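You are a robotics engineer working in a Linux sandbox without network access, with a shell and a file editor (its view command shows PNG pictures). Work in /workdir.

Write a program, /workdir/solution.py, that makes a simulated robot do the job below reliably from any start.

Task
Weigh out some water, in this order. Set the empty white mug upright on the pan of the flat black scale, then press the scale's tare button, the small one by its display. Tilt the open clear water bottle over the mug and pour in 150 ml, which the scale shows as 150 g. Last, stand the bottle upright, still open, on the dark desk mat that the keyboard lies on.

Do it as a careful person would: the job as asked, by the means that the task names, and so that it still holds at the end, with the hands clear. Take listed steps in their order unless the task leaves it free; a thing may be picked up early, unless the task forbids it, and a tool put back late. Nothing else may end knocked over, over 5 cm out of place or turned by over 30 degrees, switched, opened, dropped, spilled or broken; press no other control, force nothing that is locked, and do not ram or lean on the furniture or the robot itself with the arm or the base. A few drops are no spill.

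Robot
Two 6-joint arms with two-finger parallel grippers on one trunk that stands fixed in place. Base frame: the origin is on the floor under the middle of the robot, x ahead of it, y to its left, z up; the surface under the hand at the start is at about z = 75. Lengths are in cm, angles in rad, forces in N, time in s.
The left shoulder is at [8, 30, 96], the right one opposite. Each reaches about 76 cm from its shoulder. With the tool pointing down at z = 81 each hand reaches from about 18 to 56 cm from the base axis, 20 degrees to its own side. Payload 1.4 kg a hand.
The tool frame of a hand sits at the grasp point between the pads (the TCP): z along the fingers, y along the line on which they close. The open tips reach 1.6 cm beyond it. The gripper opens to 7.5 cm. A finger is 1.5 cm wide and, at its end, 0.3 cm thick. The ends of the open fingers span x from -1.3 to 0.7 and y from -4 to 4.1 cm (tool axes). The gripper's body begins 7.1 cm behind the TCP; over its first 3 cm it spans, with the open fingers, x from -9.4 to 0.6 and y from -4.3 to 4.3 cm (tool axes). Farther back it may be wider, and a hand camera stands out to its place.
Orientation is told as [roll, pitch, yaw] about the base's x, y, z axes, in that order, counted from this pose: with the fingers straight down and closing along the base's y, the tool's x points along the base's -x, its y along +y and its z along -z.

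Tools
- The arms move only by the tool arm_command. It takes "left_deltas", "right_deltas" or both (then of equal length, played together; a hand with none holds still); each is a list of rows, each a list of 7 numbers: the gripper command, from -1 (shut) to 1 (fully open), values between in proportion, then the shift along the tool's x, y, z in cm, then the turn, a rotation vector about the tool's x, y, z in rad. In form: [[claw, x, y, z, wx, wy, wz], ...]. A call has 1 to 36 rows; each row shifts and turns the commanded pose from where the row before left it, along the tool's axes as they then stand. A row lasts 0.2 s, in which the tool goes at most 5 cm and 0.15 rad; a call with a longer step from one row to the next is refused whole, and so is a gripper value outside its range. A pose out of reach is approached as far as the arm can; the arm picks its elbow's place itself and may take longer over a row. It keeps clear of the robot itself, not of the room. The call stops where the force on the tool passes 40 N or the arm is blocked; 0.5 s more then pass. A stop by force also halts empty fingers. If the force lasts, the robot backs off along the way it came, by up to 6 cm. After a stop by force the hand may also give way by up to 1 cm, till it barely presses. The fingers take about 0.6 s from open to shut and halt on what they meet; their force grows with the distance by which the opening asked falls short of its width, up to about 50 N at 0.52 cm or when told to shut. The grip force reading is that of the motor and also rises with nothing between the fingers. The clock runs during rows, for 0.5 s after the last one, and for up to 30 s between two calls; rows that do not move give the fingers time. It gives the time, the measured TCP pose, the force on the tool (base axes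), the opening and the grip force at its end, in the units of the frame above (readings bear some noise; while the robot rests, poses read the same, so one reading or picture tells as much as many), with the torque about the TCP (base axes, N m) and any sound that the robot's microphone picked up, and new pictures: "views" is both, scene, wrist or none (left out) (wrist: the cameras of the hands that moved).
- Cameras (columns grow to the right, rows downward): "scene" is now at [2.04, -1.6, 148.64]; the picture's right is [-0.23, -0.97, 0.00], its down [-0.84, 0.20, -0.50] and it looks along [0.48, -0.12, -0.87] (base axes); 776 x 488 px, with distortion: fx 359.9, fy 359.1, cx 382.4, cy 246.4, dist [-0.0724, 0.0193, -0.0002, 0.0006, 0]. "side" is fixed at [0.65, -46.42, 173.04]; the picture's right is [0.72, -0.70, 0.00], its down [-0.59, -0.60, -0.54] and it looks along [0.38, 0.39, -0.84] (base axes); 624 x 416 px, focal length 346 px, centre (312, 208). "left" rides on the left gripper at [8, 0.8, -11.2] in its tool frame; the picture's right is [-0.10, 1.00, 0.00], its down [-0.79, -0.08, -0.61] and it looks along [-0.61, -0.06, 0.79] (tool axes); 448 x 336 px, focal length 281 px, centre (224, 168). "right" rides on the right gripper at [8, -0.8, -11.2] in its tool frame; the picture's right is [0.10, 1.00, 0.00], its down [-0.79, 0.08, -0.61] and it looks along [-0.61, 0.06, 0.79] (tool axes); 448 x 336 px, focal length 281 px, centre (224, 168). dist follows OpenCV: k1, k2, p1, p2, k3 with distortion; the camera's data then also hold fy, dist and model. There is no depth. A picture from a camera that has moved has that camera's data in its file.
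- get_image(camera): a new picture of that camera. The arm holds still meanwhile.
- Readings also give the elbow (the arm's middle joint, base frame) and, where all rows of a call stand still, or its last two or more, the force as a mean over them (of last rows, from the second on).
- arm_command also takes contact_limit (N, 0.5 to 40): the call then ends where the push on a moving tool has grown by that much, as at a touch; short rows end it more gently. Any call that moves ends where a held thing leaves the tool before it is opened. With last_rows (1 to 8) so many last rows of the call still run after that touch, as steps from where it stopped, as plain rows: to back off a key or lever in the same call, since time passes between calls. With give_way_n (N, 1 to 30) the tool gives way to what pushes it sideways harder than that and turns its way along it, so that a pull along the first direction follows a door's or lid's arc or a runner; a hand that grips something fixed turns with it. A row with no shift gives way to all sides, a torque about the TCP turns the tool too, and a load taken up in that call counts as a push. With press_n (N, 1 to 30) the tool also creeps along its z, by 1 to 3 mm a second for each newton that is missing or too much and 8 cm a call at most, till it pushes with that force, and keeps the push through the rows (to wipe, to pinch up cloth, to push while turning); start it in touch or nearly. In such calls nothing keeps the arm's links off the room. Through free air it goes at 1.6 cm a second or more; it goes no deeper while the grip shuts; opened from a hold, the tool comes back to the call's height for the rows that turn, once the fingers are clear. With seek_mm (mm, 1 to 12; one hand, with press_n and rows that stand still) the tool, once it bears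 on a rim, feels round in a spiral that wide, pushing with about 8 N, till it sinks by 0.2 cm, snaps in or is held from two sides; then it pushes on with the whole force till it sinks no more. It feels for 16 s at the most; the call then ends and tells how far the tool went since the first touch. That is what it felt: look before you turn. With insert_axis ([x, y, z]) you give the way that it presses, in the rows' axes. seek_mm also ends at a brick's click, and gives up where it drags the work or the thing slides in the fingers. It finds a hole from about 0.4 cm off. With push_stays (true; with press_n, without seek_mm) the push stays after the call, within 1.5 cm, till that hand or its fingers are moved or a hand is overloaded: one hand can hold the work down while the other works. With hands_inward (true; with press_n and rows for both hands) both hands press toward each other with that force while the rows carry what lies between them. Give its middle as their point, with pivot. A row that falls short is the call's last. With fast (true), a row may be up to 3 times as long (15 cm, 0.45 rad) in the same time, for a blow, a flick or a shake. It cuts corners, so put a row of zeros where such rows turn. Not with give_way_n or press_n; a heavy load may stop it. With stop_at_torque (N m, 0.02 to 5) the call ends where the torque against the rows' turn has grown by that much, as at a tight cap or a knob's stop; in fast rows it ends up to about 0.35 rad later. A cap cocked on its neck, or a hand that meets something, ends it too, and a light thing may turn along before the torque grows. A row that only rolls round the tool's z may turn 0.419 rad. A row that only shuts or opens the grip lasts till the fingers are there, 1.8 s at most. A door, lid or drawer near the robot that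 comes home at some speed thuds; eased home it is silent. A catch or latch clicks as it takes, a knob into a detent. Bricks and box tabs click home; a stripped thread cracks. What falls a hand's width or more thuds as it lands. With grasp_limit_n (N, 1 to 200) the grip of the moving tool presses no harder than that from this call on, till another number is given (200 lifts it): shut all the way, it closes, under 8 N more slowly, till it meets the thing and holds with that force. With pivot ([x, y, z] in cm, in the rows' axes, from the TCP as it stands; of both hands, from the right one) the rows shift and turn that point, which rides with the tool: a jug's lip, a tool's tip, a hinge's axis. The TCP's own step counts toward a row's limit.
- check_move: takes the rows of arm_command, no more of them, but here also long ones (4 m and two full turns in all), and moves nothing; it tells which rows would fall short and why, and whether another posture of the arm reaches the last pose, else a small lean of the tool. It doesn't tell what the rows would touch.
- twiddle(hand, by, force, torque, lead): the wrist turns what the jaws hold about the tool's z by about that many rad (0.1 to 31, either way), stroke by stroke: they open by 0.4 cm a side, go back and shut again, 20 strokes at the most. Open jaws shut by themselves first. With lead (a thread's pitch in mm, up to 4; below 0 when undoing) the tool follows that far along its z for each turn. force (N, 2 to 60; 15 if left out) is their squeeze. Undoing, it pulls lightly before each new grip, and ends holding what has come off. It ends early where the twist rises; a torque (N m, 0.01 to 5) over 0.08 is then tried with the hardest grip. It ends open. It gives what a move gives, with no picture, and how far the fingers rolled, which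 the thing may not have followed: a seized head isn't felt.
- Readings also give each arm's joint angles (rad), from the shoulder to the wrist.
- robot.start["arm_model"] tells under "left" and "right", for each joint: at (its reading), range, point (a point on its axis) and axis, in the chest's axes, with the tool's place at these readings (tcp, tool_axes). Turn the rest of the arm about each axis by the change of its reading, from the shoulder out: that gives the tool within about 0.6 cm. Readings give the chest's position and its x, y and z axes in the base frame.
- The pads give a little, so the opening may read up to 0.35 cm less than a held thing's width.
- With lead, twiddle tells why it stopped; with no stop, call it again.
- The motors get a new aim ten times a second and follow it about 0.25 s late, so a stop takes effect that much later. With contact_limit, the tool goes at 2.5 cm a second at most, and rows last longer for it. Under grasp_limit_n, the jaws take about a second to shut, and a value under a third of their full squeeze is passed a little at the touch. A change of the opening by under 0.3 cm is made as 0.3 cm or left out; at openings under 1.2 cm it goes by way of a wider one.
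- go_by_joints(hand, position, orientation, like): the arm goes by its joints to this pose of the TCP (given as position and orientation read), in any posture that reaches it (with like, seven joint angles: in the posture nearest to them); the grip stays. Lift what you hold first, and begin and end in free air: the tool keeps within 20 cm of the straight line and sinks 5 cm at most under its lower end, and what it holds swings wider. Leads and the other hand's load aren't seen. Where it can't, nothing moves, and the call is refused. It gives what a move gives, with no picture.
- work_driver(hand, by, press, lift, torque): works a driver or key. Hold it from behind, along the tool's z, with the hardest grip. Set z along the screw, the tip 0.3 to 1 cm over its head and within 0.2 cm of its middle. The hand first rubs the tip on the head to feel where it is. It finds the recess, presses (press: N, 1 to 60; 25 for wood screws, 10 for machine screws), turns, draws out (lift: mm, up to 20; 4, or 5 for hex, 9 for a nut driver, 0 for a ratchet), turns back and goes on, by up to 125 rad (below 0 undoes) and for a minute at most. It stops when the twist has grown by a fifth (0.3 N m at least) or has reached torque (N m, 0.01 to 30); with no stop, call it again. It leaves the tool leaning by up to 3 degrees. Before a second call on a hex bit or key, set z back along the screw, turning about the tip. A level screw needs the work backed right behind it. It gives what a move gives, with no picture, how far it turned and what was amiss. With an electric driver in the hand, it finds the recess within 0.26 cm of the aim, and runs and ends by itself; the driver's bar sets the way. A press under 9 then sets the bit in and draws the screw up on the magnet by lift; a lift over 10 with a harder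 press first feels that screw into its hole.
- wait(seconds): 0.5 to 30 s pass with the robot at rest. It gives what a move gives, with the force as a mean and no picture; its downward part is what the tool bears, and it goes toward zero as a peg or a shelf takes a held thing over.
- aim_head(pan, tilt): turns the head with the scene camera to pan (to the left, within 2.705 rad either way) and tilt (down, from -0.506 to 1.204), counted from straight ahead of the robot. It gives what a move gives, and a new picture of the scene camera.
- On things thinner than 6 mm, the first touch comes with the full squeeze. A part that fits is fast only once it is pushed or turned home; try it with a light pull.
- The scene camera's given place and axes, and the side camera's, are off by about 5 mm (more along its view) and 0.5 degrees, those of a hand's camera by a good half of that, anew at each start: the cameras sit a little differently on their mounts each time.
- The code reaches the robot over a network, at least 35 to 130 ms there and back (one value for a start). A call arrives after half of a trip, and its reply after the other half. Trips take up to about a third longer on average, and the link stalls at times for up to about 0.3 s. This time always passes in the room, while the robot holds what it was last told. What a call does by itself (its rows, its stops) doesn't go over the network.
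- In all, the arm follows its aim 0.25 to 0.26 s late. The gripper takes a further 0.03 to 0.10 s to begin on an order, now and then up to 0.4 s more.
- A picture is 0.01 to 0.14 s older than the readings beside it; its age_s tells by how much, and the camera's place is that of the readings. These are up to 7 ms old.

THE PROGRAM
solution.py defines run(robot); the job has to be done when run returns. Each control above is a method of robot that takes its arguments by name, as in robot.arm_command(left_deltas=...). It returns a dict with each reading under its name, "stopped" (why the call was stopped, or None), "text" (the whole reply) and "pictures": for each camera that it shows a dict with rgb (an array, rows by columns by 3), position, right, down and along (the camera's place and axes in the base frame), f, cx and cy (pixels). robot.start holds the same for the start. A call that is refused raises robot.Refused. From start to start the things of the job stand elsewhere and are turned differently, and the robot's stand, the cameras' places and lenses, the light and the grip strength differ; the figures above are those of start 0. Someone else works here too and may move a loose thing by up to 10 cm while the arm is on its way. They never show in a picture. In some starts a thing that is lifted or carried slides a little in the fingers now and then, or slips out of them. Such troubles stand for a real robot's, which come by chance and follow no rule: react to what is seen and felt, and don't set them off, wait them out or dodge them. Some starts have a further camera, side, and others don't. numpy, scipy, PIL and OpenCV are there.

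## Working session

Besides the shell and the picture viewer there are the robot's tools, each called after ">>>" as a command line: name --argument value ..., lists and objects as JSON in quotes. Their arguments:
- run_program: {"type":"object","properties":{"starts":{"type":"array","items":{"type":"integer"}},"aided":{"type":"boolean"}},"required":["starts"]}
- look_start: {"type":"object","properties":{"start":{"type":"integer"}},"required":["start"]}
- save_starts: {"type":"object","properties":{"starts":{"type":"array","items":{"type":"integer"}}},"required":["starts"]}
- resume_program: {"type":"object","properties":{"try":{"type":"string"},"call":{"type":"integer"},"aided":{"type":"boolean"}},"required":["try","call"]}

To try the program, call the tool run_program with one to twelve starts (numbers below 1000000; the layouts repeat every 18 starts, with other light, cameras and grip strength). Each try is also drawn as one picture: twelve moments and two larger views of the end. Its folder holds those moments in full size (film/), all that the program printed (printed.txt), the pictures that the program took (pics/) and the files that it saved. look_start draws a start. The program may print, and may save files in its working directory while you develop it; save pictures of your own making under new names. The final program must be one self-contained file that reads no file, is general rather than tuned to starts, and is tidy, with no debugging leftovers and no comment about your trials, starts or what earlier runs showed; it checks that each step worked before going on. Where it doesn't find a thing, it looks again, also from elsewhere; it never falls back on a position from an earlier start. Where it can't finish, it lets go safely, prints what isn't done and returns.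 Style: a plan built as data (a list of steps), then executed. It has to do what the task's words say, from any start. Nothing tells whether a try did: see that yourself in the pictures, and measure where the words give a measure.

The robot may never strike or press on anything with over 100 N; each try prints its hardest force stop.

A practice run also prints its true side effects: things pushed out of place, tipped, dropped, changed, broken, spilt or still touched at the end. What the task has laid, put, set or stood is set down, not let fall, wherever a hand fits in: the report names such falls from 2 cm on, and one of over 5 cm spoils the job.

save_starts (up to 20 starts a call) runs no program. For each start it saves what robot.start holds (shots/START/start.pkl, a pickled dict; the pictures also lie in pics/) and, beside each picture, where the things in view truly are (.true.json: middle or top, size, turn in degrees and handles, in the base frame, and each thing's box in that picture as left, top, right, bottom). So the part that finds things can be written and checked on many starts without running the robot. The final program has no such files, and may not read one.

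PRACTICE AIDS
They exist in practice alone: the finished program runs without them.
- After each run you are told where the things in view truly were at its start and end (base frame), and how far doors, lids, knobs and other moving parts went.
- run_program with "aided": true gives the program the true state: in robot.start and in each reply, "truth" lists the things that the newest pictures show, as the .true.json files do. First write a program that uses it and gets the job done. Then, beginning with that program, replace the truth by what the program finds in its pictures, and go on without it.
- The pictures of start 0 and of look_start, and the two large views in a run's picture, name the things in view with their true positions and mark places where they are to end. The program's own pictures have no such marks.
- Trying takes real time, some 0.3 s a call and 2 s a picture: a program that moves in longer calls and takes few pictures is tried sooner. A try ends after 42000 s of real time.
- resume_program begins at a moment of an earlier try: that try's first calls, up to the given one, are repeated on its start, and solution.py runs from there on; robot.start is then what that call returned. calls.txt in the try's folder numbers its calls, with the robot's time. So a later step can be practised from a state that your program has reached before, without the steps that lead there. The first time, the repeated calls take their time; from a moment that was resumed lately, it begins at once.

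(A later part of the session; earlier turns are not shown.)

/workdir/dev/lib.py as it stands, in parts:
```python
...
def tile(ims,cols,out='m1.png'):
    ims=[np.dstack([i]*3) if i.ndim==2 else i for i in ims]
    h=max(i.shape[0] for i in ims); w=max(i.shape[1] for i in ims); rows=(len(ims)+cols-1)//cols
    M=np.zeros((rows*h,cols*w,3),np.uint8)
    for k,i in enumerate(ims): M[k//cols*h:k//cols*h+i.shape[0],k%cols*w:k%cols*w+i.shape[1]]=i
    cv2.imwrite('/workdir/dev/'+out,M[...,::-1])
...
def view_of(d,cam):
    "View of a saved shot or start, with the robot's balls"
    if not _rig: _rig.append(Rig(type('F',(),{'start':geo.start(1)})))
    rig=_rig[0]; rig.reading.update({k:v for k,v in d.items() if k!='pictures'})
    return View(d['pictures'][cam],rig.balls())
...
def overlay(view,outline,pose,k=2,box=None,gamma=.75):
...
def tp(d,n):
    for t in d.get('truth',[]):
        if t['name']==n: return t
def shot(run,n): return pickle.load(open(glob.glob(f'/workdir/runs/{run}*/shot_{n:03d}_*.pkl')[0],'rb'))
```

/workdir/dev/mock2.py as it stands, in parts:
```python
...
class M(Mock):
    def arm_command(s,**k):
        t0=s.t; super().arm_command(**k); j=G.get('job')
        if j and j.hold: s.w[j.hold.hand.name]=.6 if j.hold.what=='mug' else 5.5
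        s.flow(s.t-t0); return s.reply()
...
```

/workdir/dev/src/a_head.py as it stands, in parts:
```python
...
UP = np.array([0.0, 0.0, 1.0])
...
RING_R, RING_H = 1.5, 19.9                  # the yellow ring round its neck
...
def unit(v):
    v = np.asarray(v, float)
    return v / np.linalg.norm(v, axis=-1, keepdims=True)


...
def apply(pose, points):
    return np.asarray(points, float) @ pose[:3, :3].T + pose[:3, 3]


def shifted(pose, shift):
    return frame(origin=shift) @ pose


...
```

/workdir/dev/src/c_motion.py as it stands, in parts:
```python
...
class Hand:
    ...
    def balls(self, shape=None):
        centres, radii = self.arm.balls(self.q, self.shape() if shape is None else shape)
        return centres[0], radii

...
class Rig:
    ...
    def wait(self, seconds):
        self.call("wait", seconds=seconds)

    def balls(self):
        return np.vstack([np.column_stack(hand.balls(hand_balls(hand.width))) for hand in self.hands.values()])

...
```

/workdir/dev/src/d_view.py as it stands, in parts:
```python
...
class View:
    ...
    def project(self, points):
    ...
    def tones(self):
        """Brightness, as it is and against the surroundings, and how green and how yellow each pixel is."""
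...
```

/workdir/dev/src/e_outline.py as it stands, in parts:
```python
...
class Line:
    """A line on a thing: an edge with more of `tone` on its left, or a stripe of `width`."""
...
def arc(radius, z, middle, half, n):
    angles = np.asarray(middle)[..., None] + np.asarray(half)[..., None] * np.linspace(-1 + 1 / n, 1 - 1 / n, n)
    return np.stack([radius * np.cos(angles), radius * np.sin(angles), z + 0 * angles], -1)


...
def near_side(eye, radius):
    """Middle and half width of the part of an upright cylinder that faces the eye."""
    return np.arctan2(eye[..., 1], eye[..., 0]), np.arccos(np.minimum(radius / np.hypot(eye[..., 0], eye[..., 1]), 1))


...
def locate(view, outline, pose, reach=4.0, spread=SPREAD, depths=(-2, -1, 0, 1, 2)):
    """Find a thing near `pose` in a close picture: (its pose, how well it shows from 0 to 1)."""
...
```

```bash
cd /workdir; cat > solution.py <<'E'
def run(robot):
    for f in (6,8,10,12,14,16,18,20,22,25):
        r=robot.arm_command(left_deltas=[[-1,0,0,0,0,0,0]]*2,grasp_limit_n=f)
        a=(r['time_s'],r['left_gripper_width'],r['left_grasp_force'],'crack' in r['text'])
        r=robot.wait(seconds=2.5)
        print(f,a,r['left_gripper_width'],r['left_grasp_force'],'crack' in r['text'])
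E
```

```text
(no output)
```

>>> resume_program --try "010_start0" --call 77 --aided true

```text
start 0: the program ran to its end; ended at 154 s after 20 calls; force stops 0; side effects: water broken; water is still touched; picture: runs/011_start0/film.png
truly, at the start (base frame, cm): mug middle [49.5, -43.3, 79.7], turned -69.0 degrees; parts scale pan top [49.8, -11.0, 76.8], turned -90.0 degrees; parts scale tare button middle [39.4, -16.5, 76.9], slid to -0.0 (shut 0.0, open 0.2); water bottle middle [34.9, 13.0, 85.6], turned -118.0 degrees; desk mat middle [70.9, 26.5, 75.1], turned -93.0 degrees; lid middle [40.0, 25.0, 75.6], turned -90.0 degrees; space bar middle [67.4, 35.8, 76.2], slid to -0.0 (shut 0.0, open 0.2); left Shift key middle [63.3, 45.7, 76.3], slid to -0.0 (shut 0.0, open 0.2); V key middle [67.9, 38.3, 76.4], slid to -0.0 (shut 0.0, open 0.2); B key middle [68.9, 36.7, 76.4], slid to -0.0 (shut 0.0, open 0.2); N key middle [69.9, 35.2, 76.4], slid to -0.0 (shut 0.0, open 0.2); F key middle [68.9, 40.1, 76.6], slid to -0.0 (shut 0.0, open 0.2); Alt Gr key middle [70.5, 30.8, 76.2], slid to -0.0 (shut 0.0, open 0.2); G key middle [69.9, 38.5, 76.6], slid to -0.0 (shut 0.0, open 0.2); M key middle [70.9, 33.6, 76.4], slid to -0.0 (shut 0.0, open 0.2); H key middle [70.9, 36.9, 76.6], slid to -0.0 (shut 0.0, open 0.2)
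truly, at the end (base frame, cm): mug middle [50.7, -14.0, 81.5], turned -73.0 degrees; parts scale pan top [49.8, -11.0, 76.8], turned -90.0 degrees; parts scale tare button middle [39.4, -16.5, 76.9], slid to -0.0 (shut 0.0, open 0.2); water bottle middle [34.9, 13.0, 85.7], turned -118.0 degrees; desk mat middle [70.9, 26.5, 75.1], turned -93.0 degrees; lid middle [40.0, 25.0, 75.6], turned -90.0 degrees; parts scale middle [48.0, -11.0, 75.9], turned -90.0 degrees; memory card middle [67.8, -0.2, 75.1], turned -50.0 degrees; memory card middle [72.8, 0.4, 75.1], turned -108.0 degrees; Alt Gr key middle [70.5, 30.8, 76.2], slid to -0.0 (shut 0.0, open 0.2); space bar middle [67.4, 35.8, 76.2], slid to -0.0 (shut 0.0, open 0.2); right Ctrl key middle [71.7, 29.0, 76.2], slid to -0.0 (shut 0.0, open 0.2); down arrow key middle [73.2, 25.6, 76.2], slid to -0.0 (shut 0.0, open 0.2); Alt key middle [64.4, 40.6, 76.2], slid to -0.0 (shut 0.0, open 0.2); Menu key middle [63.4, 42.2, 76.1], slid to -0.0 (shut 0.0, open 0.2); M key middle [70.9, 33.6, 76.4], slid to -0.0 (shut 0.0, open 0.2)
truly, parts that move: parts scale tare button slides from 0 (shut) to 2 (open) mm: -0 at the start, -0 to 2 on the way, -0 at the end; space bar slides from 0 (shut) to 2 (open) mm: -0 at the start, -0 to -0 on the way, -0 at the end; left Shift key slides from 0 (shut) to 2 (open) mm: -0 at the start, -0 to -0 on the way, -0 at the end; V key slides from 0 (shut) to 2 (open) mm: -0 at the start, -0 to -0 on the way, -0 at the end; B key slides from 0 (shut) to 2 (open) mm: -0 at the start, -0 to -0 on the way, -0 at the end; N key slides from 0 (shut) to 2 (open) mm: -0 at the start, -0 to -0 on the way, -0 at the end; F key slides from 0 (shut) to 2 (open) mm: -0 at the start, -0 to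 -0 on the way, -0 at the end; Alt Gr key slides from 0 (shut) to 2 (open) mm: -0 at the start, -0 to -0 on the way, -0 at the end
6 (114.8, 5.86, 5.1, False) 5.86 5.0 False
8 (118.8, 5.86, 5.6, False) 5.86 4.9 False
10 (123.3, 5.7, 9.3, False) 5.71 9.7 False
12 (127.3, 5.71, 9.5, False) 5.71 9.6 False
14 (131.4, 5.64, 11.5, False) 5.64 11.9 False
16 (135.4, 5.62, 13.6, False) 5.62 13.2 False
18 (139.4, 5.54, 16.5, False) 5.54 16.7 False
20 (143.4, 5.54, 16.3, False) 5.54 16.5 False
22 (147.4, 5.46, 17.6, False) 5.42 18.2 False
25 (151.4, 5.24, 20.4, False) 5.09 22.3 True
```

```bash
cd /workdir/dev; sed -n 94,125p ../runs/010_start0/log.txt | cut -c1-170; cat fits.py; python3 fits.py 010_start0 ring 4 1 2>&1 | tail -3
```

```text
#83    locate panel_outline q 0.98 at [ 50.19 -10.36  77.94] d [ 0.64 -0.23  1.14] rot [ 0.5 -1.  -1.1]
#83    locate mug_outline q 0.83 at [ 50.12 -11.44  78.91] d [ 1.03 -0.13  2.11] rot [ 1.7 -3.2  0.4]
#83    READ 0 exp 0 true tilt 2
#84 t128.0 pour_water/swing l n16 [55.56 -3.37 86.09] F [ 7.2 -4.1 -5.3] w 5.06 23.4 
#85 t129.4 pour_water/swing/settle l n4 [56.34 -3.74 87.54] F [-2.8  1.5 -6.2] w 5.05 22.2 
#86 t130.1 pour_water/swing/settle l n1 [57.02 -3.97 88.86] F [-0.9  2.2 -5.2] w 5.05 22.5 
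#87 t131.1 pour_water/swing/settle l n2 [57.05 -4.02 88.78] F [ 3.  -2.6 -2.9] w 5.05 23.1 
#88    locate ring_outline q 0.19 at [60.96  1.85 81.09] d [-1.21  1.5  -4.17] rot [ 0.2 -0.1 -0.1]
#89 t137.7 pour_water/take_post/travel r n29 [ 34.44 -13.12  93.96] F [-1.  -3.6 -1.9] w 7.5 0.1 
#90    locate panel_outline q 0.99 at [49.3  -9.32 77.75] d [-0.25  0.81  0.95] rot [ 1.9  0.6 -0.6]
#90    locate mug_outline q 0.67 at [ 49.42 -10.54  78.27] d [0.33 0.78 1.47] rot [ 4.8 -1.9 -0.2]
#90    READ 0 exp 0 true tilt 49
#91    locate ring_outline q 0.24 at [61.26  2.92 83.  ] d [-0.38  2.16 -1.54] rot [-1.2 -0.3  0.1]
TROUBLE <run_path>.Trouble: the bottle's mouth does not show over the mug
#92 t141.9 let_go/swing l n14 [59.35 -2.92 88.34] F [ 9.8 -3.2 -3.4] w 5.03 22.1 
#93 t142.9 let_go/swing/settle l n2 [58.83 -2.58 87.69] F [-5.6  0.8 -2.5] w 5.03 21.7 
#94 t143.8 let_go/swing/settle l n2 [58.47 -2.51 87.72] F [ 4.3 -2.3 -3.8] w 5.06 23.2 
#95 t148.6 let_go/carry_over/carry l n21 [33.76 12.62 88.  ] F [ 3.2 -0.2 -5.2] w 5.03 21.9 
#96 t149.8 let_go/carry_over/carry/settle l n3 [34.7  12.11 88.92] F [ 1.6  1.5 -1.6] w 5.03 21.8 
#97 t150.7 let_go/carry_over/carry/settle l n1 [34.34 11.88 88.2 ] F [-1.7  0.5 -6.3] w 5.03 21.5 
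#98 t152.9 let_go/lower l n7 [35.04 11.6  85.64] F [-2.4  1.   2.6] w 5.03 21.8 
#99 t154.3 let_go/lower l n4 [34.97 11.52 85.57] F [-1.  -0.1  3.1] w 5.03 21.5 
#100 t155.4 let_go/release/grip l n2 [34.96 11.51 85.58] F [0.2 0.9 2.1] w 7.5 0.0 
#101 t158.0 let_go/release/line l n10 [32.24 19.1  85.79] F [ 0.4 -1.4 -2.4] w 7.5 0.1 
#102 t161.0 survey/viewpoints/park/rise l n12 [ 31.96  19.29 104.65] F [-1.2 -2.4 -2. ] w 7.5 0.1 
#103 t163.0 survey/viewpoints/park/rise r n7 [ 34.41 -12.94 102.72] F [ 2.   0.6 -1.7] w 7.5 0.0 
#104 t167.8 survey/viewpoints/park/raise_to/travel l n21 [ 20.33  47.99 117.14] F [-2.  -0.1 -6.2] w 7.5 0.0 
#105 t173.0 survey/viewpoints/park/raise_to/travel r n23 [ 19.85 -47.99 117.2 ] F [ 1.7  1.3 -3.9] w 7.5 0.1 
    find_flat display_score 2 [ 39.2  -10.85  76.8 ] 0.66
    find_flat mat_score 2 [70.94 26.31 75.3 ] 1.17
    find_flat mat_score 2 [70.59 26.32 75.3 ] 1.19
    find_standing bottle_score 2 [34.7 12.5 75. ] 1.89
from lib import *
import re
# fits.py RUN NAMEREGEX cols k [numbers...]
run,pat,cols,k=sys.argv[1],sys.argv[2],int(sys.argv[3]),float(sys.argv[4]); want=list(map(int,sys.argv[5:])); ims=[]
for f in sorted(glob.glob(f'/workdir/runs/{run}*/fit_*.pkl')):
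    n=int(f.split('fit_')[1].split('_')[0]); name,pose,found,q=pickle.load(open(f,'rb'))
    if not re.search(pat,name) or (want and n not in want): continue
    d=shot(run,n); v=view_of(d,list(d['pictures'])[0])
    im=overlay(v,globals()[name],found,k,(300,260) if k>1 else None).copy()
    cv2.putText(im,f'{n} {q:.2f}',(4,16),0,.55,(255,255,0),2); ims.append(im)
tile(ims,cols); print(len(ims))
44
```

```bash
cd /workdir/dev; cat src/d_view.py src/e_outline.py; cat lib.py
```

```text
# ---------------------------------------------------------------- pictures

class View:
    """A picture with its camera, and the balls of the robot that may hide things in it."""

    def __init__(self, picture, balls=(), play=5):
        self.play = play            # over how many cells of the desk the camera may err
        self.rgb, self.balls = np.ascontiguousarray(picture["rgb"]), np.reshape(balls, (-1, 4))
        self.pose = frame(np.column_stack([picture[k] for k in ("right", "down", "along")]), picture["position"])
        self.focal = np.array([picture["f"], picture.get("fy", picture["f"])])
        self.centre = np.array([picture["cx"], picture["cy"]]) - 0.5
        self.dist = np.array(picture.get("dist", np.zeros(5)), float)

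    @property
    def eye(self):
        return self.pose[:3, 3]

    def depth(self, points):
        return (np.asarray(points, float) - self.eye) @ self.pose[:3, 2]

    def project(self, points):
        local = (np.asarray(points, float) - self.eye) @ self.pose[:3, :3]
        x, y = np.moveaxis(local[..., :2] / np.maximum(local[..., 2:], 1e-3), -1, 0)
        k1, k2, p1, p2, _ = self.dist
        r2 = np.minimum(x * x + y * y, 3)
        gain = 1 + k1 * r2 + k2 * r2 * r2
        bent = [x * gain + 2 * p1 * x * y + p2 * (r2 + 2 * x * x), y * gain + p1 * (r2 + 2 * y * y) + 2 * p2 * x * y]
        return np.stack(bent, -1) * self.focal + self.centre

    @cached_property
    def tones(self):
        """Brightness, as it is and against the surroundings, and how green and how yellow each pixel is."""
        red, green, blue = cv2.split(cv2.GaussianBlur(self.rgb.astype(np.float32), (0, 0), 0.7))
        grey = (red + green + blue) / 3
        return {"grey": grey, "light": grey / (cv2.GaussianBlur(grey, (0, 0), 7) + 12),
                "white": np.minimum(np.minimum(red, green), blue),
                "green": (green - np.maximum(red, blue)) / (grey + 25),
                "yellow": (np.minimum(red, green) - blue) / (grey + 25)}

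    @cached_property
    def free_depth(self):
        """How far each pixel sees before the robot is in the way."""
        image = np.full(self.rgb.shape[:2], 1e3, np.float32)
        depths, pixels = self.depth(self.balls[:, :3]), self.project(self.balls[:, :3])
        for k in np.argsort(-depths):
            if depths[k] > 2 * self.balls[k, 3]:
                radius = self.focal[0] * self.balls[k, 3] / depths[k]
                cv2.circle(image, tuple(map(int, pixels[k])), int(radius) + 1, float(depths[k]), -1)
        image[:2], image[-2:], image[:, :2], image[:, -2:] = 0, 0, 0, 0
        return image

    def inside(self, pixels):
        return ((pixels >= 0) & (pixels < self.rgb.shape[1::-1])).all(-1)

    def shows(self, points, pixels=None):
        depth = self.depth(points)
        pixels = self.project(points) if pixels is None else pixels
        return (depth > 2) & (sample(self.free_depth, pixels, cv2.INTER_NEAREST) > depth)

    def at(self, tone, points):
        return sample(self.tones[tone], self.project(points))


def sample(image, pixels, how=cv2.INTER_LINEAR):
    """The values of an image at an array of pixels."""
    flat = np.clip(pixels, -1e4, 1e4).astype(np.float32).reshape(-1, 2)
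    rows = np.resize(flat, (len(flat) // 1024 + 1, 1024, 2))
    values = cv2.remap(image, rows, None, how, borderMode=cv2.BORDER_REPLICATE)
    return values.reshape(-1)[:len(flat)].reshape(pixels.shape[:-1])


# ---------------------------------------------------------------- outlines of things

# How far a thing may be from where it is expected: cm along and rad about each axis.
SPREAD = (2, 2, 2, 0.06, 0.06, 0.06)
PANEL_SPREAD = (2, 2, 2, 0.06, 0.06, 0.12)


@dataclass
class Line:
    """A line on a thing: an edge with more of `tone` on its left, or a stripe of `width`."""
    points: np.ndarray
    tone: str
    contrast: float
    width: float = 0.0
    either_side: bool = False

    def trace(self, view, points):
        """Where these points of it show, its left-hand normals there, and the pixels to a cm."""
        pixels = view.project(points)
        along = unit(np.gradient(pixels, axis=-2) + 1e-9)
        return pixels, along[..., ::-1] * (1, -1), view.focal[0] / np.maximum(view.depth(points), 2)

    def response(self, view, pixels, normals, scale, blur):
        """How much these pixels look like the line; 1 is as it should be."""
        image = view.tones[self.tone]
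        across = normals * np.maximum(self.width * scale + 0.5 * blur, blur)[..., None]
        left, right = sample(image, pixels + across), sample(image, pixels - across)
        if self.width:
            return (sample(image, pixels) - np.maximum(left, right)) / self.contrast
        return (abs(left - right) if self.either_side else left - right) / self.contrast


def arc(radius, z, middle, half, n):
    angles = np.asarray(middle)[..., None] + np.asarray(half)[..., None] * np.linspace(-1 + 1 / n, 1 - 1 / n, n)
    return np.stack([radius * np.cos(angles), radius * np.sin(angles), z + 0 * angles], -1)


def flanks(radius, low, high, facing, half, n):
    """The two sides of an upright cylinder as they show."""
    heights = np.linspace(low, high, n)[:, None] * UP
    return arc(radius, 0, facing + half, 0, 1) + heights, arc(radius, 0, facing - half, 0, 1) + heights[::-1]


def near_side(eye, radius):
    """Middle and half width of the part of an upright cylinder that faces the eye."""
    return np.arctan2(eye[..., 1], eye[..., 0]), np.arccos(np.minimum(radius / np.hypot(eye[..., 0], eye[..., 1]), 1))


def mug_shadow(eye, n=7):
    facing, half = near_side(eye, MUG_R)
    rounds = arc(MUG_R, MUG_H - 0.2, facing + np.pi, np.pi - half, 2 * n), arc(MUG_R - 0.15, 0.2, facing, half, n)
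    return [Line(points, "light", 0.5) for points in (*rounds, *flanks(MUG_R, 1, MUG_H - 1, facing, half, n))]


def mug_outline(eye):
    facing, half = near_side(eye, MUG_R)
    return [*mug_shadow(eye, 10), Line(arc(MUG_R - 0.5, MUG_H - 0.1, facing, -np.pi, 36), "light", 0.15),
            Line(arc(MUG_R - 0.05, MUG_H - 0.2, facing, half, 14), "light", 0.12)]


def ring_outline(eye):
    facing, _ = near_side(eye, RING_R)
    return [Line(arc(RING_R, RING_H, facing, 1.7, 14), "yellow", 0.22, 0.4),
            Line(arc(RING_R - 0.15, RING_H, facing + np.pi, 1.4, 7), "yellow", 0.22, 0.4)]


def label_outline(eye):
    facing, half = near_side(eye, BOTTLE_R)
    low, high = LABEL
    return [Line(arc(BOTTLE_R, low, facing, 0.85 * half, 14), "green", 0.22),
            Line(arc(BOTTLE_R, high, facing, -0.85 * half, 10), "light", 0.25),
            *(Line(p, "green", 0.2) for p in flanks(BOTTLE_R, low + 0.15, low + 0.4, facing, half, 3)),
            *(Line(p, "light", 0.35, either_side=True) for p in flanks(BOTTLE_R, low + 0.8, high - 0.3, facing, half, 7))]


def bottle_outline(eye):
    return ring_outline(eye) + label_outline(eye)


def segment(a, b, n):
    return np.linspace(a, b, 2 * n + 1)[1::2]


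def panel_outline(eye):
    """The scale's display and the T on its tare button."""
    corners = DISPLAY + np.array([(1, 1, 0), (-1, 1, 0), (-1, -1, 0), (1, -1, 0), (1, 1, 0)]) * (*DISPLAY_SIZE, 0) / 2
    sides = [Line(segment(a, b, n), "light", 0.6) for a, b, n in zip(corners, corners[1:], (7, 12, 7, 12))]
    strokes = ((0.36, -0.35, 0), (0.36, 0.35, 0)), ((0.2, 0, 0), (-0.45, 0, 0))
    return sides + [Line(BUTTON + segment(a, b, 4), "light", 0.4, 0.22) for a, b in strokes]


def scale_outline(eye):
    return [*panel_outline(eye), Line(LOGO + segment((0, -2, 0), (0, 2, 0), 8), "light", 0.3, 0.6)]


def likeness(view, lines, pose, shifts=((0, 0, 0),), blur=1.5):
    """For each shift of the thing: how well its lines show, and how much of them is in sight."""
    values, seen = [], []
    for line in lines:
        points = apply(pose, line.points) + np.asarray(shifts)[:, None]
        pixels, normals, scale = line.trace(view, points)
        values.append(np.clip(line.response(view, pixels, normals, scale, blur), -0.5, 1))
        seen.append(view.shows(points, pixels))
    values, seen = np.hstack(values), np.hstack(seen)
    return (values * seen).sum(1) / np.maximum(seen.sum(1), 1), seen.mean(1)


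def lines_of(outline, view, pose):
    return outline(apply(np.linalg.inv(pose), view.eye))


def search(view, outline, pose, reach, depths=(-2, -1, 0, 1, 2), count=4):
    """The shifts of a thing, within `reach` across the line of sight, that fit the picture best."""
    lines = lines_of(outline, view, pose)
    middle = apply(pose, np.vstack([line.points for line in lines]).mean(0))
    ray, step = unit(middle - view.eye), 3.5 * max(view.depth(middle), 8) / view.focal[0]
    right = unit(np.cross(view.pose[:3, 1], ray))
    ticks = np.arange(-(reach // step), reach // step + 1) * step
    grid = np.stack(np.meshgrid(ticks, ticks, depths, indexing="ij"), -1)
    shifts = grid.reshape(-1, 3) @ np.array([right, np.cross(ray, right), ray])
    value, seen = likeness(view, lines, pose, shifts, 3.0)
    score = ((value - 0.2) * seen - 0.01 * np.linalg.norm(shifts, axis=1)).reshape(grid.shape[:3])
    peaks = np.flatnonzero(score == ndimage.maximum_filter(score, 3))
    return shifts[peaks[np.argsort(-score.flat[peaks])[:count]]]


def refine(view, outline, pose, spread, shift=(0, 0, 0)):
    """Draw the lines onto the picture.  `spread` is how far `pose` may be off."""
    pivot = apply(pose, np.vstack([line.points for line in lines_of(outline, view, pose)]).mean(0))

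    def moved(x):
        return frame(turn(x[3:]), pivot + x[:3]) @ shifted(pose, -pivot)

    x, prior = np.concatenate([shift, np.zeros(3)]), np.diag(1 / np.square(spread))
    for reach in (6, 4, 3, 2):
        now, offsets, rows = moved(x), np.arange(-reach, reach + 0.1, 0.25)[:, None], []
        nudged = [moved(x + 1e-3 * axis) for axis in np.eye(6)]
        for line in lines_of(outline, view, now):
            points = apply(now, line.points)
            pixels, normals, scale = line.trace(view, points)
            response = line.response(view, pixels + offsets[..., None] * normals, normals, scale, 1.2)
            best = np.argmax(response * np.exp(-0.4 * (offsets / reach) ** 2), 0)
            weight = np.clip(response[best, np.arange(len(best))], 0, 1) * (abs(offsets[best, 0]) < reach)
            slopes = [((view.project(apply(p, line.points)) - pixels) * normals).sum(1) / 1e-3 for p in nudged]
            rows.append(np.column_stack([*slopes, offsets[best, 0], weight * view.shows(points, pixels)]))
        rows = np.vstack(rows)
        slopes, gaps, step = rows[:, :6], rows[:, 6], np.zeros(6)
        for _ in range(5):
            weights = 0.4 * rows[:, 7] / (1 + ((gaps - slopes @ step) / (0.35 * reach)) ** 2)
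            step = np.linalg.solve(slopes.T * weights @ slopes + prior, slopes.T @ (weights * gaps) - prior @ x)
        x = x + step
    return moved(x)


def locate(view, outline, pose, reach=4.0, spread=SPREAD, depths=(-2, -1, 0, 1, 2)):
    """Find a thing near `pose` in a close picture: (its pose, how well it shows from 0 to 1)."""
    def quality(found):
        value, seen = likeness(view, lines_of(outline, view, found), found)
        return float(value[0] * min(1, 0.4 + seen[0]) * (seen[0] > 0.25))

    fits = [refine(view, outline, pose, spread, shift) for shift in search(view, outline, pose, reach, depths)]
    best = max(fits, key=quality)
    return best, quality(best)
import glob as _g
for _f in sorted(_g.glob('/workdir/dev/src/*.py')): exec(compile(open(_f).read(),_f,'exec'))
import geo
np.set_printoptions(precision=2,suppress=True,linewidth=200)
import pickle, glob, os, sys, time
def shots(run,cam=None):
    out=[]
    for f in sorted(glob.glob(f'/workdir/runs/{run}*/shot_*.pkl')):
        d=pickle.load(open(f,'rb')); d['file']=f
        if cam is None or cam in d['pictures']: out.append(d)
    return out
def tile(ims,cols,out='m1.png'):
    ims=[np.dstack([i]*3) if i.ndim==2 else i for i in ims]
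    h=max(i.shape[0] for i in ims); w=max(i.shape[1] for i in ims); rows=(len(ims)+cols-1)//cols
    M=np.zeros((rows*h,cols*w,3),np.uint8)
    for k,i in enumerate(ims): M[k//cols*h:k//cols*h+i.shape[0],k%cols*w:k%cols*w+i.shape[1]]=i
    cv2.imwrite('/workdir/dev/'+out,M[...,::-1])
def plane(view,o,a,b,ra,rb,k,grid=True,gamma=.7):
    A,B=np.meshgrid(np.arange(*ra,1/k),np.arange(*rb,1/k)); im=cv2.remap(view.rgb,view.project(np.array(o)+A[...,None]*a+B[...,None]*b).astype(np.float32),None,cv2.INTER_CUBIC)
    im=(255*(im/255.)**gamma).astype(np.uint8)
    if grid:
        for i in range(int(np.ceil(ra[0])),int(ra[1])+1):
            for j in range(int(np.ceil(rb[0])),int(rb[1])+1):
                cv2.circle(im,(int(round((i-ra[0])*k)),int(round((j-rb[0])*k))),2 if i%5==0 and j%5==0 else 0,(255,0,0) if i or j else (0,255,0),-1)
    return im

_rig=[]
def view_of(d,cam):
    "View of a saved shot or start, with the robot's balls"
    if not _rig: _rig.append(Rig(type('F',(),{'start':geo.start(1)})))
    rig=_rig[0]; rig.reading.update({k:v for k,v in d.items() if k!='pictures'})
    return View(d['pictures'][cam],rig.balls())
def layout(s):
    T=geo.truth(s); t=T['parts scale pan']; scale=frame(turn(UP*np.radians(t['yaw']+90)),t['top'])
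    def c(n): return at_height(T[n]['centre'],75) if n in T else None
    return scale,(Mug(c('mug')-1.9*heading(np.radians(T['mug']['yaw'])),np.radians(T['mug']['yaw'])) if 'mug' in T else None),c('water bottle')
def overlay(view,outline,pose,k=2,box=None,gamma=.75):
    im=cv2.resize((255*(view.rgb/255.)**gamma).astype(np.uint8),None,fx=k,fy=k,interpolation=cv2.INTER_CUBIC); U=[]
    for o,P in zip(*((outline,pose) if isinstance(outline,list) else ([outline],[pose]))):
        for l in o(apply(np.linalg.inv(P),view.eye)):
            X=apply(P,l.points); u=view.project(X); U.append(u)
            for p,s in zip((u+.5)*k-.5,view.shows(X)): cv2.circle(im,(int(round(p[0])),int(round(p[1]))),1,(255,0,0) if s else (0,0,255),-1)
    if box:
        c=(np.vstack(U).min(0)+np.vstack(U).max(0))/2*k; im=cv2.getRectSubPix(im,box,(float(round(c[0])+.5),float(round(c[1])+.5)))
    return im

def tp(d,n):
    for t in d.get('truth',[]):
        if t['name']==n: return t
def shot(run,n): return pickle.load(open(glob.glob(f'/workdir/runs/{run}*/shot_{n:03d}_*.pkl')[0],'rb'))
```

```bash
cd /workdir/dev; python3 fits.py 010_start0 ring 2 1 88 91; python3 - <<'E'
from lib import *
for n in (78,83,88,91):
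    try: d=shot('010_start0',n)
    except: continue
    t=tp(d,'water bottle'); print(n,t and {k:v for k,v in t.items() if k!='box'}, d['left_position'],d['left_orientation'])
E
sed -n 70,84p ../runs/010_start0/log.txt | cut -c1-150 | grep -v locate | head -3; grep -n "NUDGE" ../runs/010_start0/log.txt | head -2
```

```text
2
83 {'name': 'water bottle', 'centre': [58.7, -1.9, 87.8], 'size': [6.4, 6.4, 21.3], 'yaw': -139.0, 'tilt': 2, 'foot_top_z': [77.1, 98.6]} [58.46, -2.7, 87.57] [0.024, -1.195, -1.601]
88 {'name': 'water bottle', 'centre': [56.3, -3.5, 89.3], 'size': [6.4, 6.4, 21.3], 'yaw': -142.0, 'tilt': 49, 'foot_top_z': [79.8, 98.9]} [57.05, -4.02, 88.78] [0.642, -0.447, -2.079]
91 {'name': 'water bottle', 'centre': [56.2, -3.5, 89.3], 'size': [6.4, 6.4, 21.3], 'yaw': -142.0, 'tilt': 49, 'foot_top_z': [79.7, 98.8]} [57.01, -4.01, 88.73] [0.641, -0.447, -2.077]
    find_standing bottle_score 2 [34.35 12.85 75.  ] 1.95
#61 t95.5 watch/take_post/travel r n32 [ 36.99 -11.82  89.57] F [2.3 1.3 1.2] w 7.5 0.1 
#62    READ 0 exp 0 true tilt 0
174:      NUDGE t 234.7 cmd 48.0 meas 48.05 step [2.] miss [-0.01 -0.05  0.12] off [-0.23  0.42 -0.94]
178:      NUDGE t 235.7 cmd 50.0 meas 49.6 step [2.] miss [-0.03 -0.01 -0.38] off [-0.23  0.42 -0.94]
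```

View /workdir/dev/m1.png

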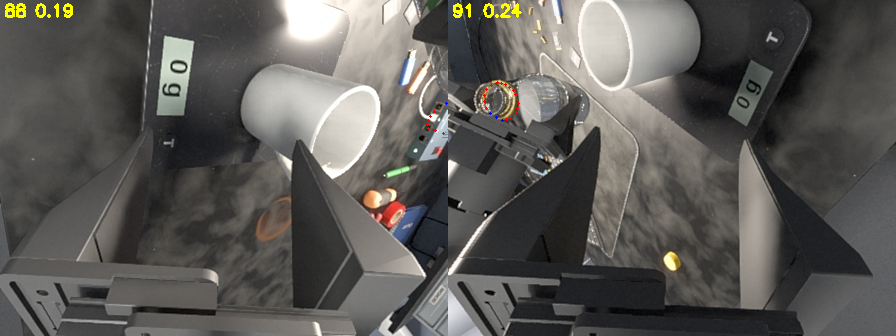

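```bash
cd /workdir/dev; cat pourlog.py; for r in 010_start0 010_start2 010_start3 010_start5 010_start6 010_start10; do echo == $r; grep "NUDGE" ../runs/$r/log.txt | sed -n '1p;$p' | sed 's/.*miss/miss/'; grep "READ" ../runs/$r/log.txt | awk '{ if ($3+0>=3 && $3+0<40 && !d) {print "onset",$0; d=1} ; if ($NF+0>m) m=$NF+0} END {print "max tilt",m}'; grep ring_outline ../runs/$r/log.txt | awk '{printf "%s ",$5}'; echo; done
```

```text
import sys,re,glob
for run in sys.argv[1:]:
    L=open(glob.glob(f'/workdir/runs/{run}*/log.txt')[0]).read().split('\n'); last=''; out=[]
    for l in L:
        m=re.search(r'READ (\S+) exp \S+ true tilt (\S+)',l)
        if m: 
            if last: out.append(f'[{last}]')
            last=m[1]+('' if m[2]=='None' else '/'+m[2])
        m=re.search(r'NUDGE t (\S+) cmd (\S+) meas (\S+) step (\[.*?\])',l)
        if m:
            if float(m[2])>64: out.append(f'{float(m[1]):.1f}:c{float(m[2]):.1f} m{float(m[3]):.1f} g{last} |')
            last=''
    print(run,' '.join(out),last)
== 010_start0
miss [-0.01 -0.05  0.12] off [-0.23  0.42 -0.94]
miss [-0.21  0.11 -0.41] off [-0.09  0.62 -0.9 ]
onset #182    READ 8 exp 0 true tilt 80
max tilt 86
0.19 0.24 0.10 0.70 0.29 0.34 0.51 0.20 0.35 0.24 0.05 0.31 0.37 0.31 0.23 0.23 0.12 0.18 0.27 0.24 0.26 0.26 0.20 0.26 0.17 0.23 0.20 0.14 0.15 0.11 0.19 0.08 0.18 0.14 0.21 0.17 0.19 0.20 0.11 0.15 0.14 0.12 0.09 0.08 
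== 010_start2
miss [-0.11  0.13 -0.  ] off [ 0.14 -0.26 -0.46]
miss [-0.23  0.03 -0.07] off [ 0.39  0.54 -0.51]
onset #122    READ 11 exp 1 true tilt 81
max tilt 86
0.51 0.33 0.00 0.04 0.66 0.54 0.43 0.41 0.43 0.39 0.35 0.45 0.37 0.31 0.42 0.36 0.24 0.26 0.39 0.31 0.31 0.25 0.27 0.26 0.28 0.26 0.26 0.27 0.34 0.29 0.28 0.30 0.30 0.25 0.27 0.32 0.28 0.27 
== 010_start3
miss [0.06 0.1  0.01] off [-0.21  0.01 -0.75]
miss [ 0.13 -0.16  0.73] off [ 0.26  0.69 -0.99]
onset #114    READ 13 exp 1 true tilt 81
max tilt 86
-0.16 0.48 0.26 0.36 0.36 0.66 0.77 0.70 0.72 0.69 0.72 0.65 0.65 0.62 0.62 0.60 0.65 0.54 0.57 0.54 0.57 0.64 0.66 0.60 0.57 0.54 0.54 0.58 0.56 0.53 0.47 0.48 0.52 0.54 0.46 
== 010_start5
miss [-0.03  0.11  0.34] off [ 1.22  1.46 -2.5 ]
miss [-0.13 -0.02  0.2 ] off [ 1.55  2.26 -1.73]
onset #120    READ 5 exp 1 true tilt 80
max tilt 86
0.50 0.72 0.80 0.79 0.72 0.63 0.69 0.44 0.53 0.58 0.56 0.69 0.78 0.65 0.68 0.66 0.70 0.60 0.42 0.43 0.39 0.37 0.41 0.49 0.40 0.48 0.49 0.43 0.45 0.45 0.41 0.48 0.46 0.47 0.43 0.53 
== 010_start6
miss [-0.19 -0.01  0.2 ] off [-0.73 -0.23 -0.18]
miss [-0.01  0.04  0.19] off [-0.44  0.35  0.  ]
onset #126    READ 15 exp 0 true tilt 81
max tilt 86
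0.59 0.70 0.75 0.78 0.82 0.77 0.65 0.68 0.67 0.76 0.65 0.66 0.66 0.64 0.68 0.59 0.60 0.61 0.58 0.56 0.60 0.55 0.61 0.56 0.53 0.50 0.48 0.47 0.54 0.50 0.53 0.46 0.47 0.51 0.49 0.44 0.48 0.52 0.47 0.43 0.40 0.41 0.35 0.42 0.39 0.32 0.41 0.41 0.33 0.37 
== 010_start10
miss [ 0.15 -0.1   0.21] off [-0.39  0.38 -2.05]
miss [-0.2  -0.15 -0.13] off [-0.05  0.95 -1.69]
onset #117    READ 10 exp 1 true tilt 80
max tilt 86
0.69 0.48 0.53 0.74 0.45 0.50 0.58 0.58 0.51 0.55 0.48 0.48 0.42 0.46 0.44 0.44 0.29 0.41 0.43 0.38 0.38 0.47 0.37 0.30 0.21 0.38 0.26 0.31 0.38 0.30 0.31 0.37 0.45 0.42 
```

```bash
cd /workdir/dev; python3 - <<'E'
from lib import *
ims=[]
for run in ('010_start0','010_start2','010_start3','010_start5','010_start6','010_start10'):
    fs=sorted(glob.glob(f'/workdir/runs/{run}/fit_*ring*.pkl'))
    for f in [fs[0],fs[1],fs[len(fs)//2],fs[-3]]:
        n=int(f.split('fit_')[1].split('_')[0]); name,pose,found,q=pickle.load(open(f,'rb'))
        d=shot(run,n); v=view_of(d,list(d['pictures'])[0])
        im=overlay(v,ring_outline,found,1).copy(); im=cv2.resize(im,None,fx=.75,fy=.75,interpolation=cv2.INTER_AREA)
        cv2.putText(im,f'{run[4:]} {n} {q:.2f}',(4,240),0,.55,(255,255,0),2); ims.append(im)
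tile(ims,4)
E
```

```text
(no output)
```

View /workdir/dev/m1.png

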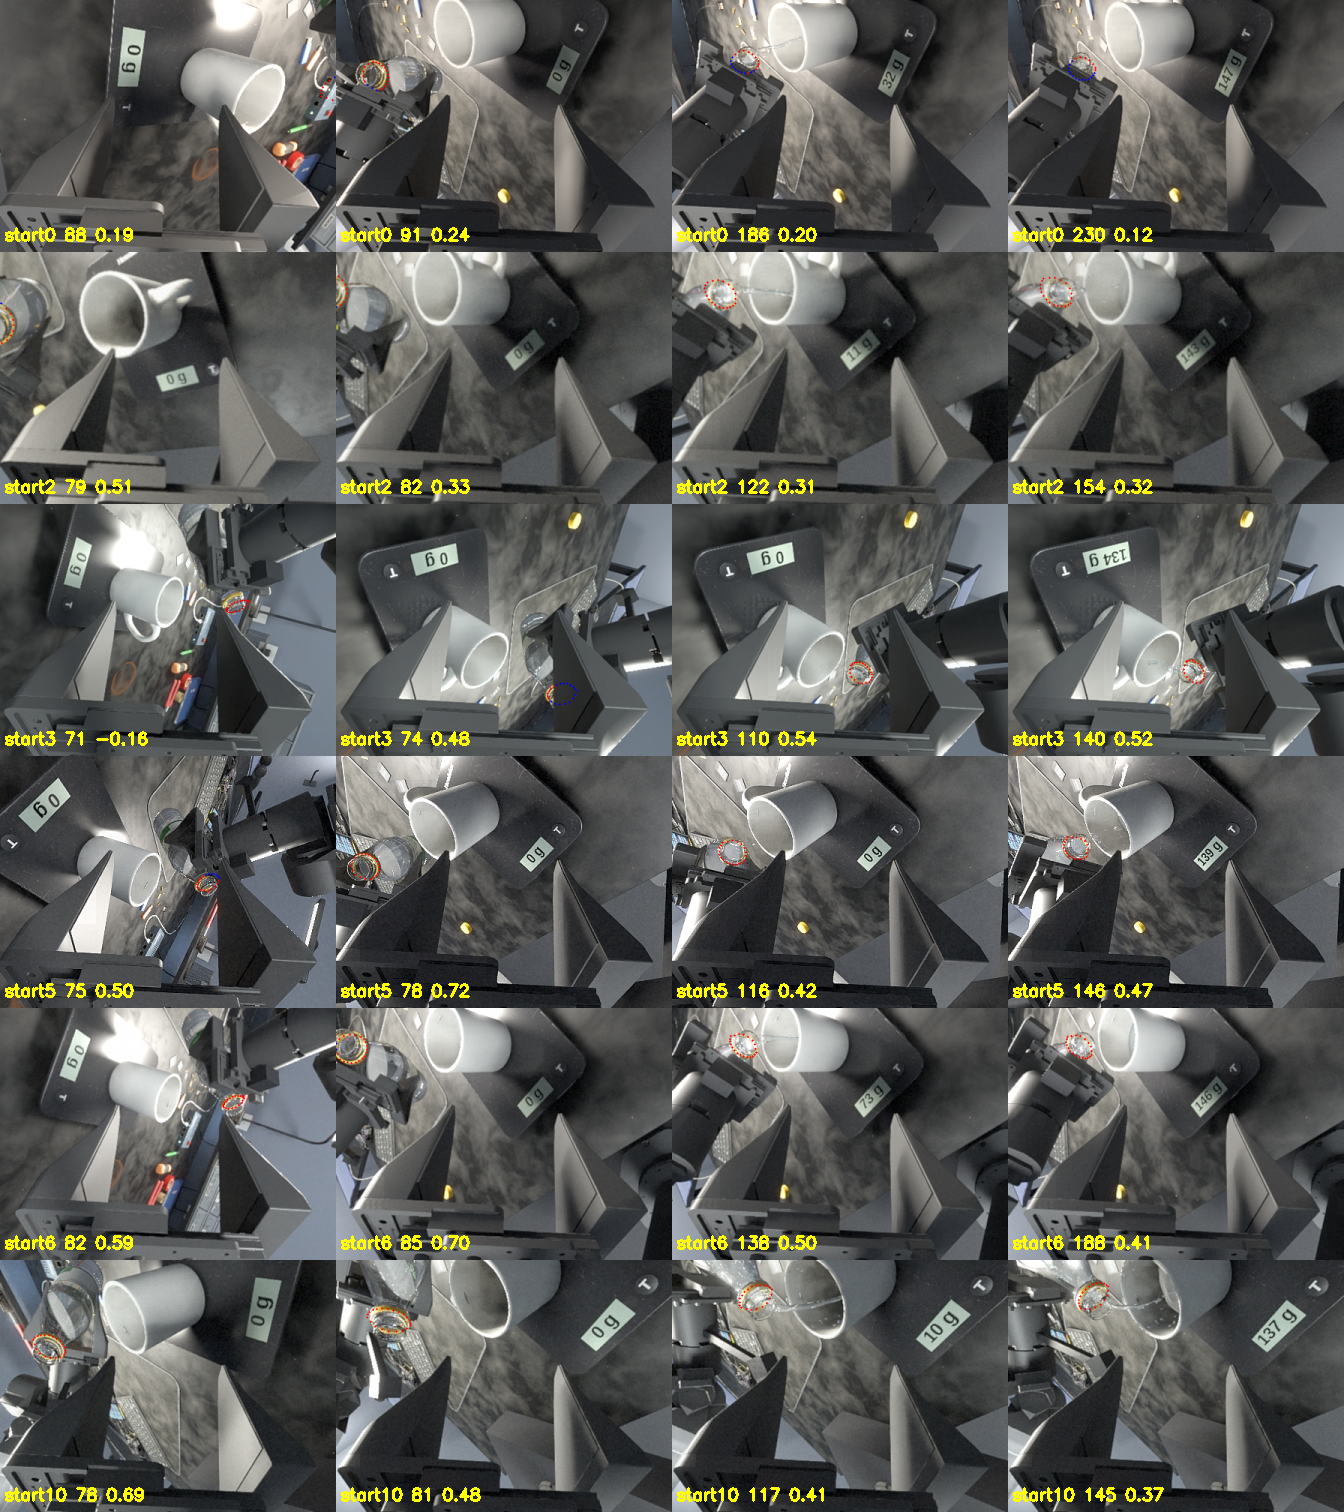

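```bash
cd /workdir/dev; cat t19.py; python3 t19.py 010_start0 010_start2 010_start3 010_start5 010_start6 010_start10 | cut -c1-420
```

```text
from lib import *
for run in sys.argv[1:]:
  S=[d for d in shots(run) if 'pour_water' in d['tag'] and tp(d,'water bottle') and tp(d,'mug') and tp(d,'water bottle')['tilt']>30]; last=-9; out=[]
  for d in S:
    t,m=tp(d,'water bottle'),tp(d,'mug')
    if t['tilt']<last+7: continue
    last=t['tilt']; h='left' if 'right' in d['pictures'] else 'right'; P=geo.pose(d,h)
    cand=[P[:3,:3]@g.axes(0)[2] for g in BOTTLE_GRIPS]; ax=min(cand,key=lambda a:abs(np.degrees(np.arccos(a[2]))-last-3)+(0 if a is cand[0] else 12))
    tw=bearing(ax); a=np.sin(np.radians(last))*heading(tw)+np.cos(np.radians(last))*UP
    rim=at_height(np.array(m['centre'])-1.9*heading(np.radians(m['yaw'])),76.8+MUG_H); e=np.array(t['centre'])+10.65*a-rim
    out.append(f"{last}: {e@heading(tw):.1f},{e@heading(tw+np.pi/2):.1f},{e[2]:.1f}")
  print(run,'tilt: along,across,up ',' | '.join(out))
010_start0 tilt: along,across,up  49: -2.4,-1.9,10.0 | 57: -2.4,-0.1,6.8 | 64: -2.0,-0.1,6.3 | 72: -1.8,-0.1,5.6 | 80: -1.8,-0.0,4.8
010_start2 tilt: along,across,up  48: -2.2,-0.5,9.4 | 55: -1.7,-0.4,7.2 | 63: -1.3,-0.3,6.2 | 71: -1.0,-0.3,5.0 | 79: -1.1,-0.3,4.1 | 86: -1.1,-0.2,3.9
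010_start3 tilt: along,across,up  49: -1.6,0.4,9.6 | 57: -1.4,0.7,6.9 | 65: -1.1,0.8,5.9 | 73: -1.0,0.7,4.9 | 81: -0.8,0.7,4.1
010_start5 tilt: along,across,up  44: -3.5,0.3,8.2 | 52: -1.5,0.1,8.1 | 60: -1.1,0.0,6.3 | 68: -0.9,0.0,5.2 | 76: -0.9,0.3,4.7 | 83: -0.8,0.6,4.5
010_start6 tilt: along,across,up  49: -1.3,-0.2,10.2 | 56: -1.8,0.4,7.2 | 63: -1.2,0.4,6.1 | 71: -0.9,0.5,5.1 | 79: -1.0,0.6,4.2 | 86: -0.8,0.4,3.5
010_start10 tilt: along,across,up  51: -1.3,-1.0,8.4 | 59: -1.4,-0.3,8.6 | 66: -1.1,-0.2,6.5 | 74: 18.1,-8.3,5.5 | 81: 18.7,-8.6,4.8
```

```bash
cd /workdir/dev; python3 - <<'E'
from lib import *
ims=[]
for run in ('010_start0','010_start2','010_start3','010_start5','010_start6','010_start10'):
    fs=sorted(glob.glob(f'/workdir/runs/{run}/fit_*ring*.pkl'))
    if run.endswith('t0'): fs=fs[2:]
    for f in [fs[1],fs[9],fs[14],fs[-8]]:
        n=int(f.split('fit_')[1].split('_')[0]); name,pose,found,q=pickle.load(open(f,'rb'))
        d=shot(run,n); v=view_of(d,list(d['pictures'])[0]); c=v.project(apply(found,RING_H*UP))
        im=cv2.resize(cv2.getRectSubPix(v.rgb,(64,64),tuple(map(float,c))),None,fx=2.5,fy=2.5,interpolation=cv2.INTER_CUBIC)
        y=cv2.resize(cv2.getRectSubPix(np.clip(v.tones['yellow']*600+60,0,255).astype(np.uint8),(64,64),tuple(map(float,c))),None,fx=2.5,fy=2.5,interpolation=cv2.INTER_CUBIC)
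        cv2.putText(im,f'{n} {q:.2f}',(2,12),0,.45,(0,255,255),1); ims+= [im,y]
tile(ims,8)
E
```

```text
(no output)
```

View /workdir/dev/m1.png

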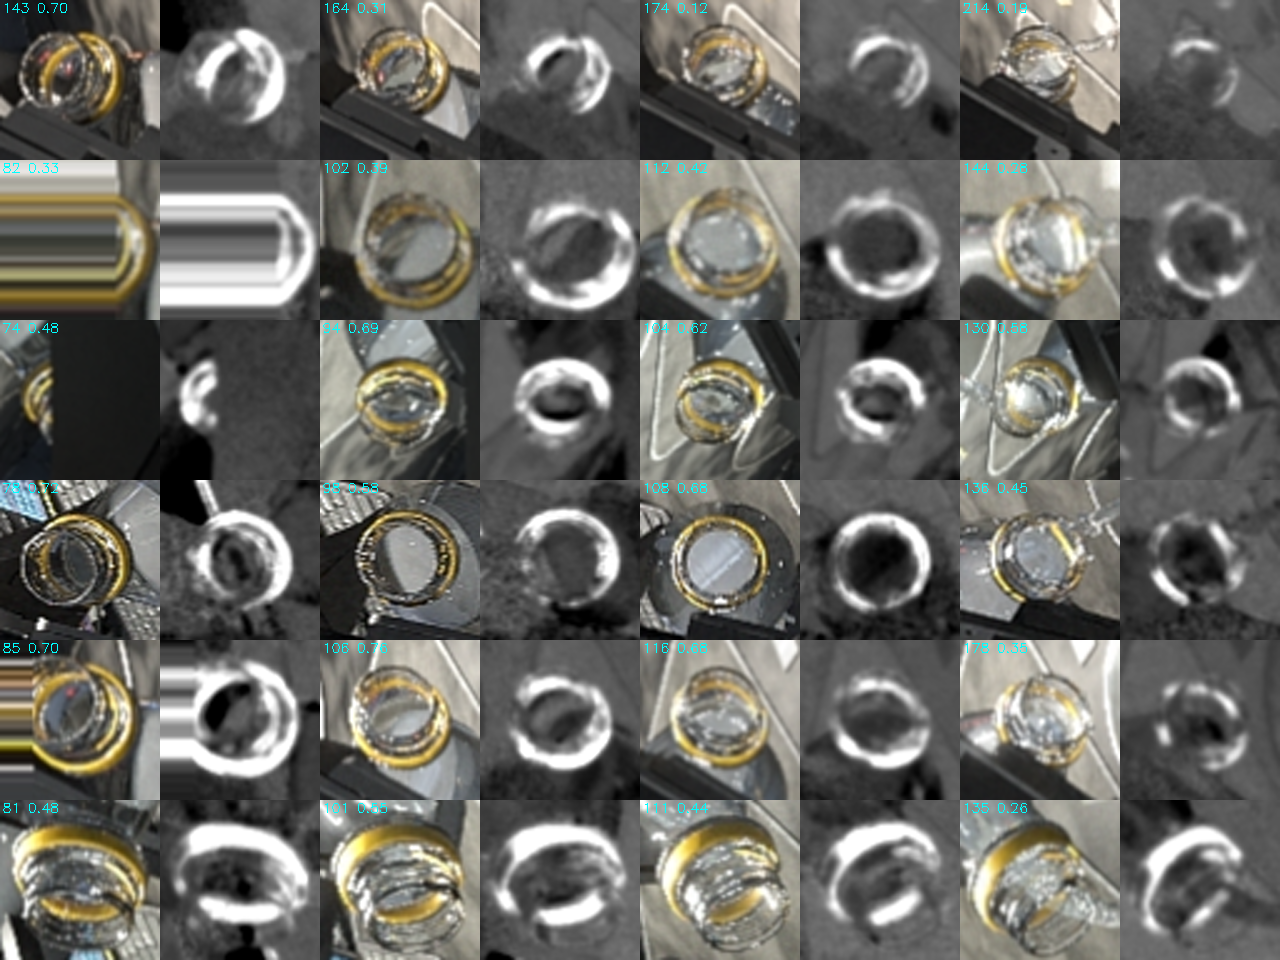

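```bash
cd /workdir/dev; cat > t21.py <<'E'
from lib import *
data=[]
for run in ('009_start1','009_start4','010_start0','010_start2','010_start3','010_start5','010_start6','010_start10'):
    fs=sorted(glob.glob(f'/workdir/runs/{run}/fit_*ring*.pkl'))
    for f in fs[:4]+fs[5::4]:
        n=int(f.split('fit_')[1].split('_')[0]); name,pose,found,q=pickle.load(open(f,'rb'))
        d=shot(run,n); v=view_of(d,list(d['pictures'])[0]); v.balls=v.balls.copy(); data.append((run,n,v,pose,found,q))
def mk(c,w,r=RING_R):
    def o(eye):
        facing,_=near_side(eye,RING_R)
        return [Line(arc(r,RING_H,facing,1.7,14),'yellow',c,w),Line(arc(r-.15,RING_H,facing+np.pi,1.4,7),'yellow',c,w)]
    return o
rng=np.random.default_rng(0)
for c,w in ((.22,.4),(.12,.4),(.12,.6),(.08,.6),(.15,.55)):
    o=mk(c,w); Q=[];D=[];F=[]
    for run,n,v,pose,found,q in data:
        f,qq=locate(v,o,pose,2.5,depths=(0,)); e=apply(f,RING_H*UP)-apply(found,RING_H*UP); ray=unit(apply(found,RING_H*UP)-v.eye)
        Q.append(qq); D.append(np.linalg.norm(e-ray*(e@ray)))
        s=unit(np.cross(ray,rng.normal(size=3)))*8
        F.append(locate(v,o,shifted(pose,s),3,depths=(0,))[1])
    print(c,w,'true',np.percentile(Q,[3,10,25,50,90]),'dev',np.percentile(D,[50,90,97]),'decoy',np.percentile(F,[50,75,90,97,100]),len(Q))
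E
python3 t21.py
```

```text
0.22 0.4 true [0.05 0.24 0.37 0.5  0.74] dev [0.   0.02 0.87] decoy [0.   0.02 0.1  0.19 0.28] 113
0.12 0.4 true [0.17 0.35 0.49 0.64 0.86] dev [0.02 0.12 0.78] decoy [0.   0.04 0.14 0.26 0.43] 113
0.12 0.6 true [0.23 0.47 0.61 0.72 0.91] dev [0.05 0.14 0.55] decoy [0.01 0.1  0.22 0.33 0.38] 113
0.08 0.6 true [0.29 0.52 0.67 0.77 0.93] dev [0.06 0.22 0.54] decoy [0.1  0.2  0.34 0.44 0.5 ] 113
0.15 0.55 true [0.18 0.4  0.56 0.65 0.87] dev [0.05 0.17 0.72] decoy [0.   0.06 0.13 0.25 0.35] 113
```

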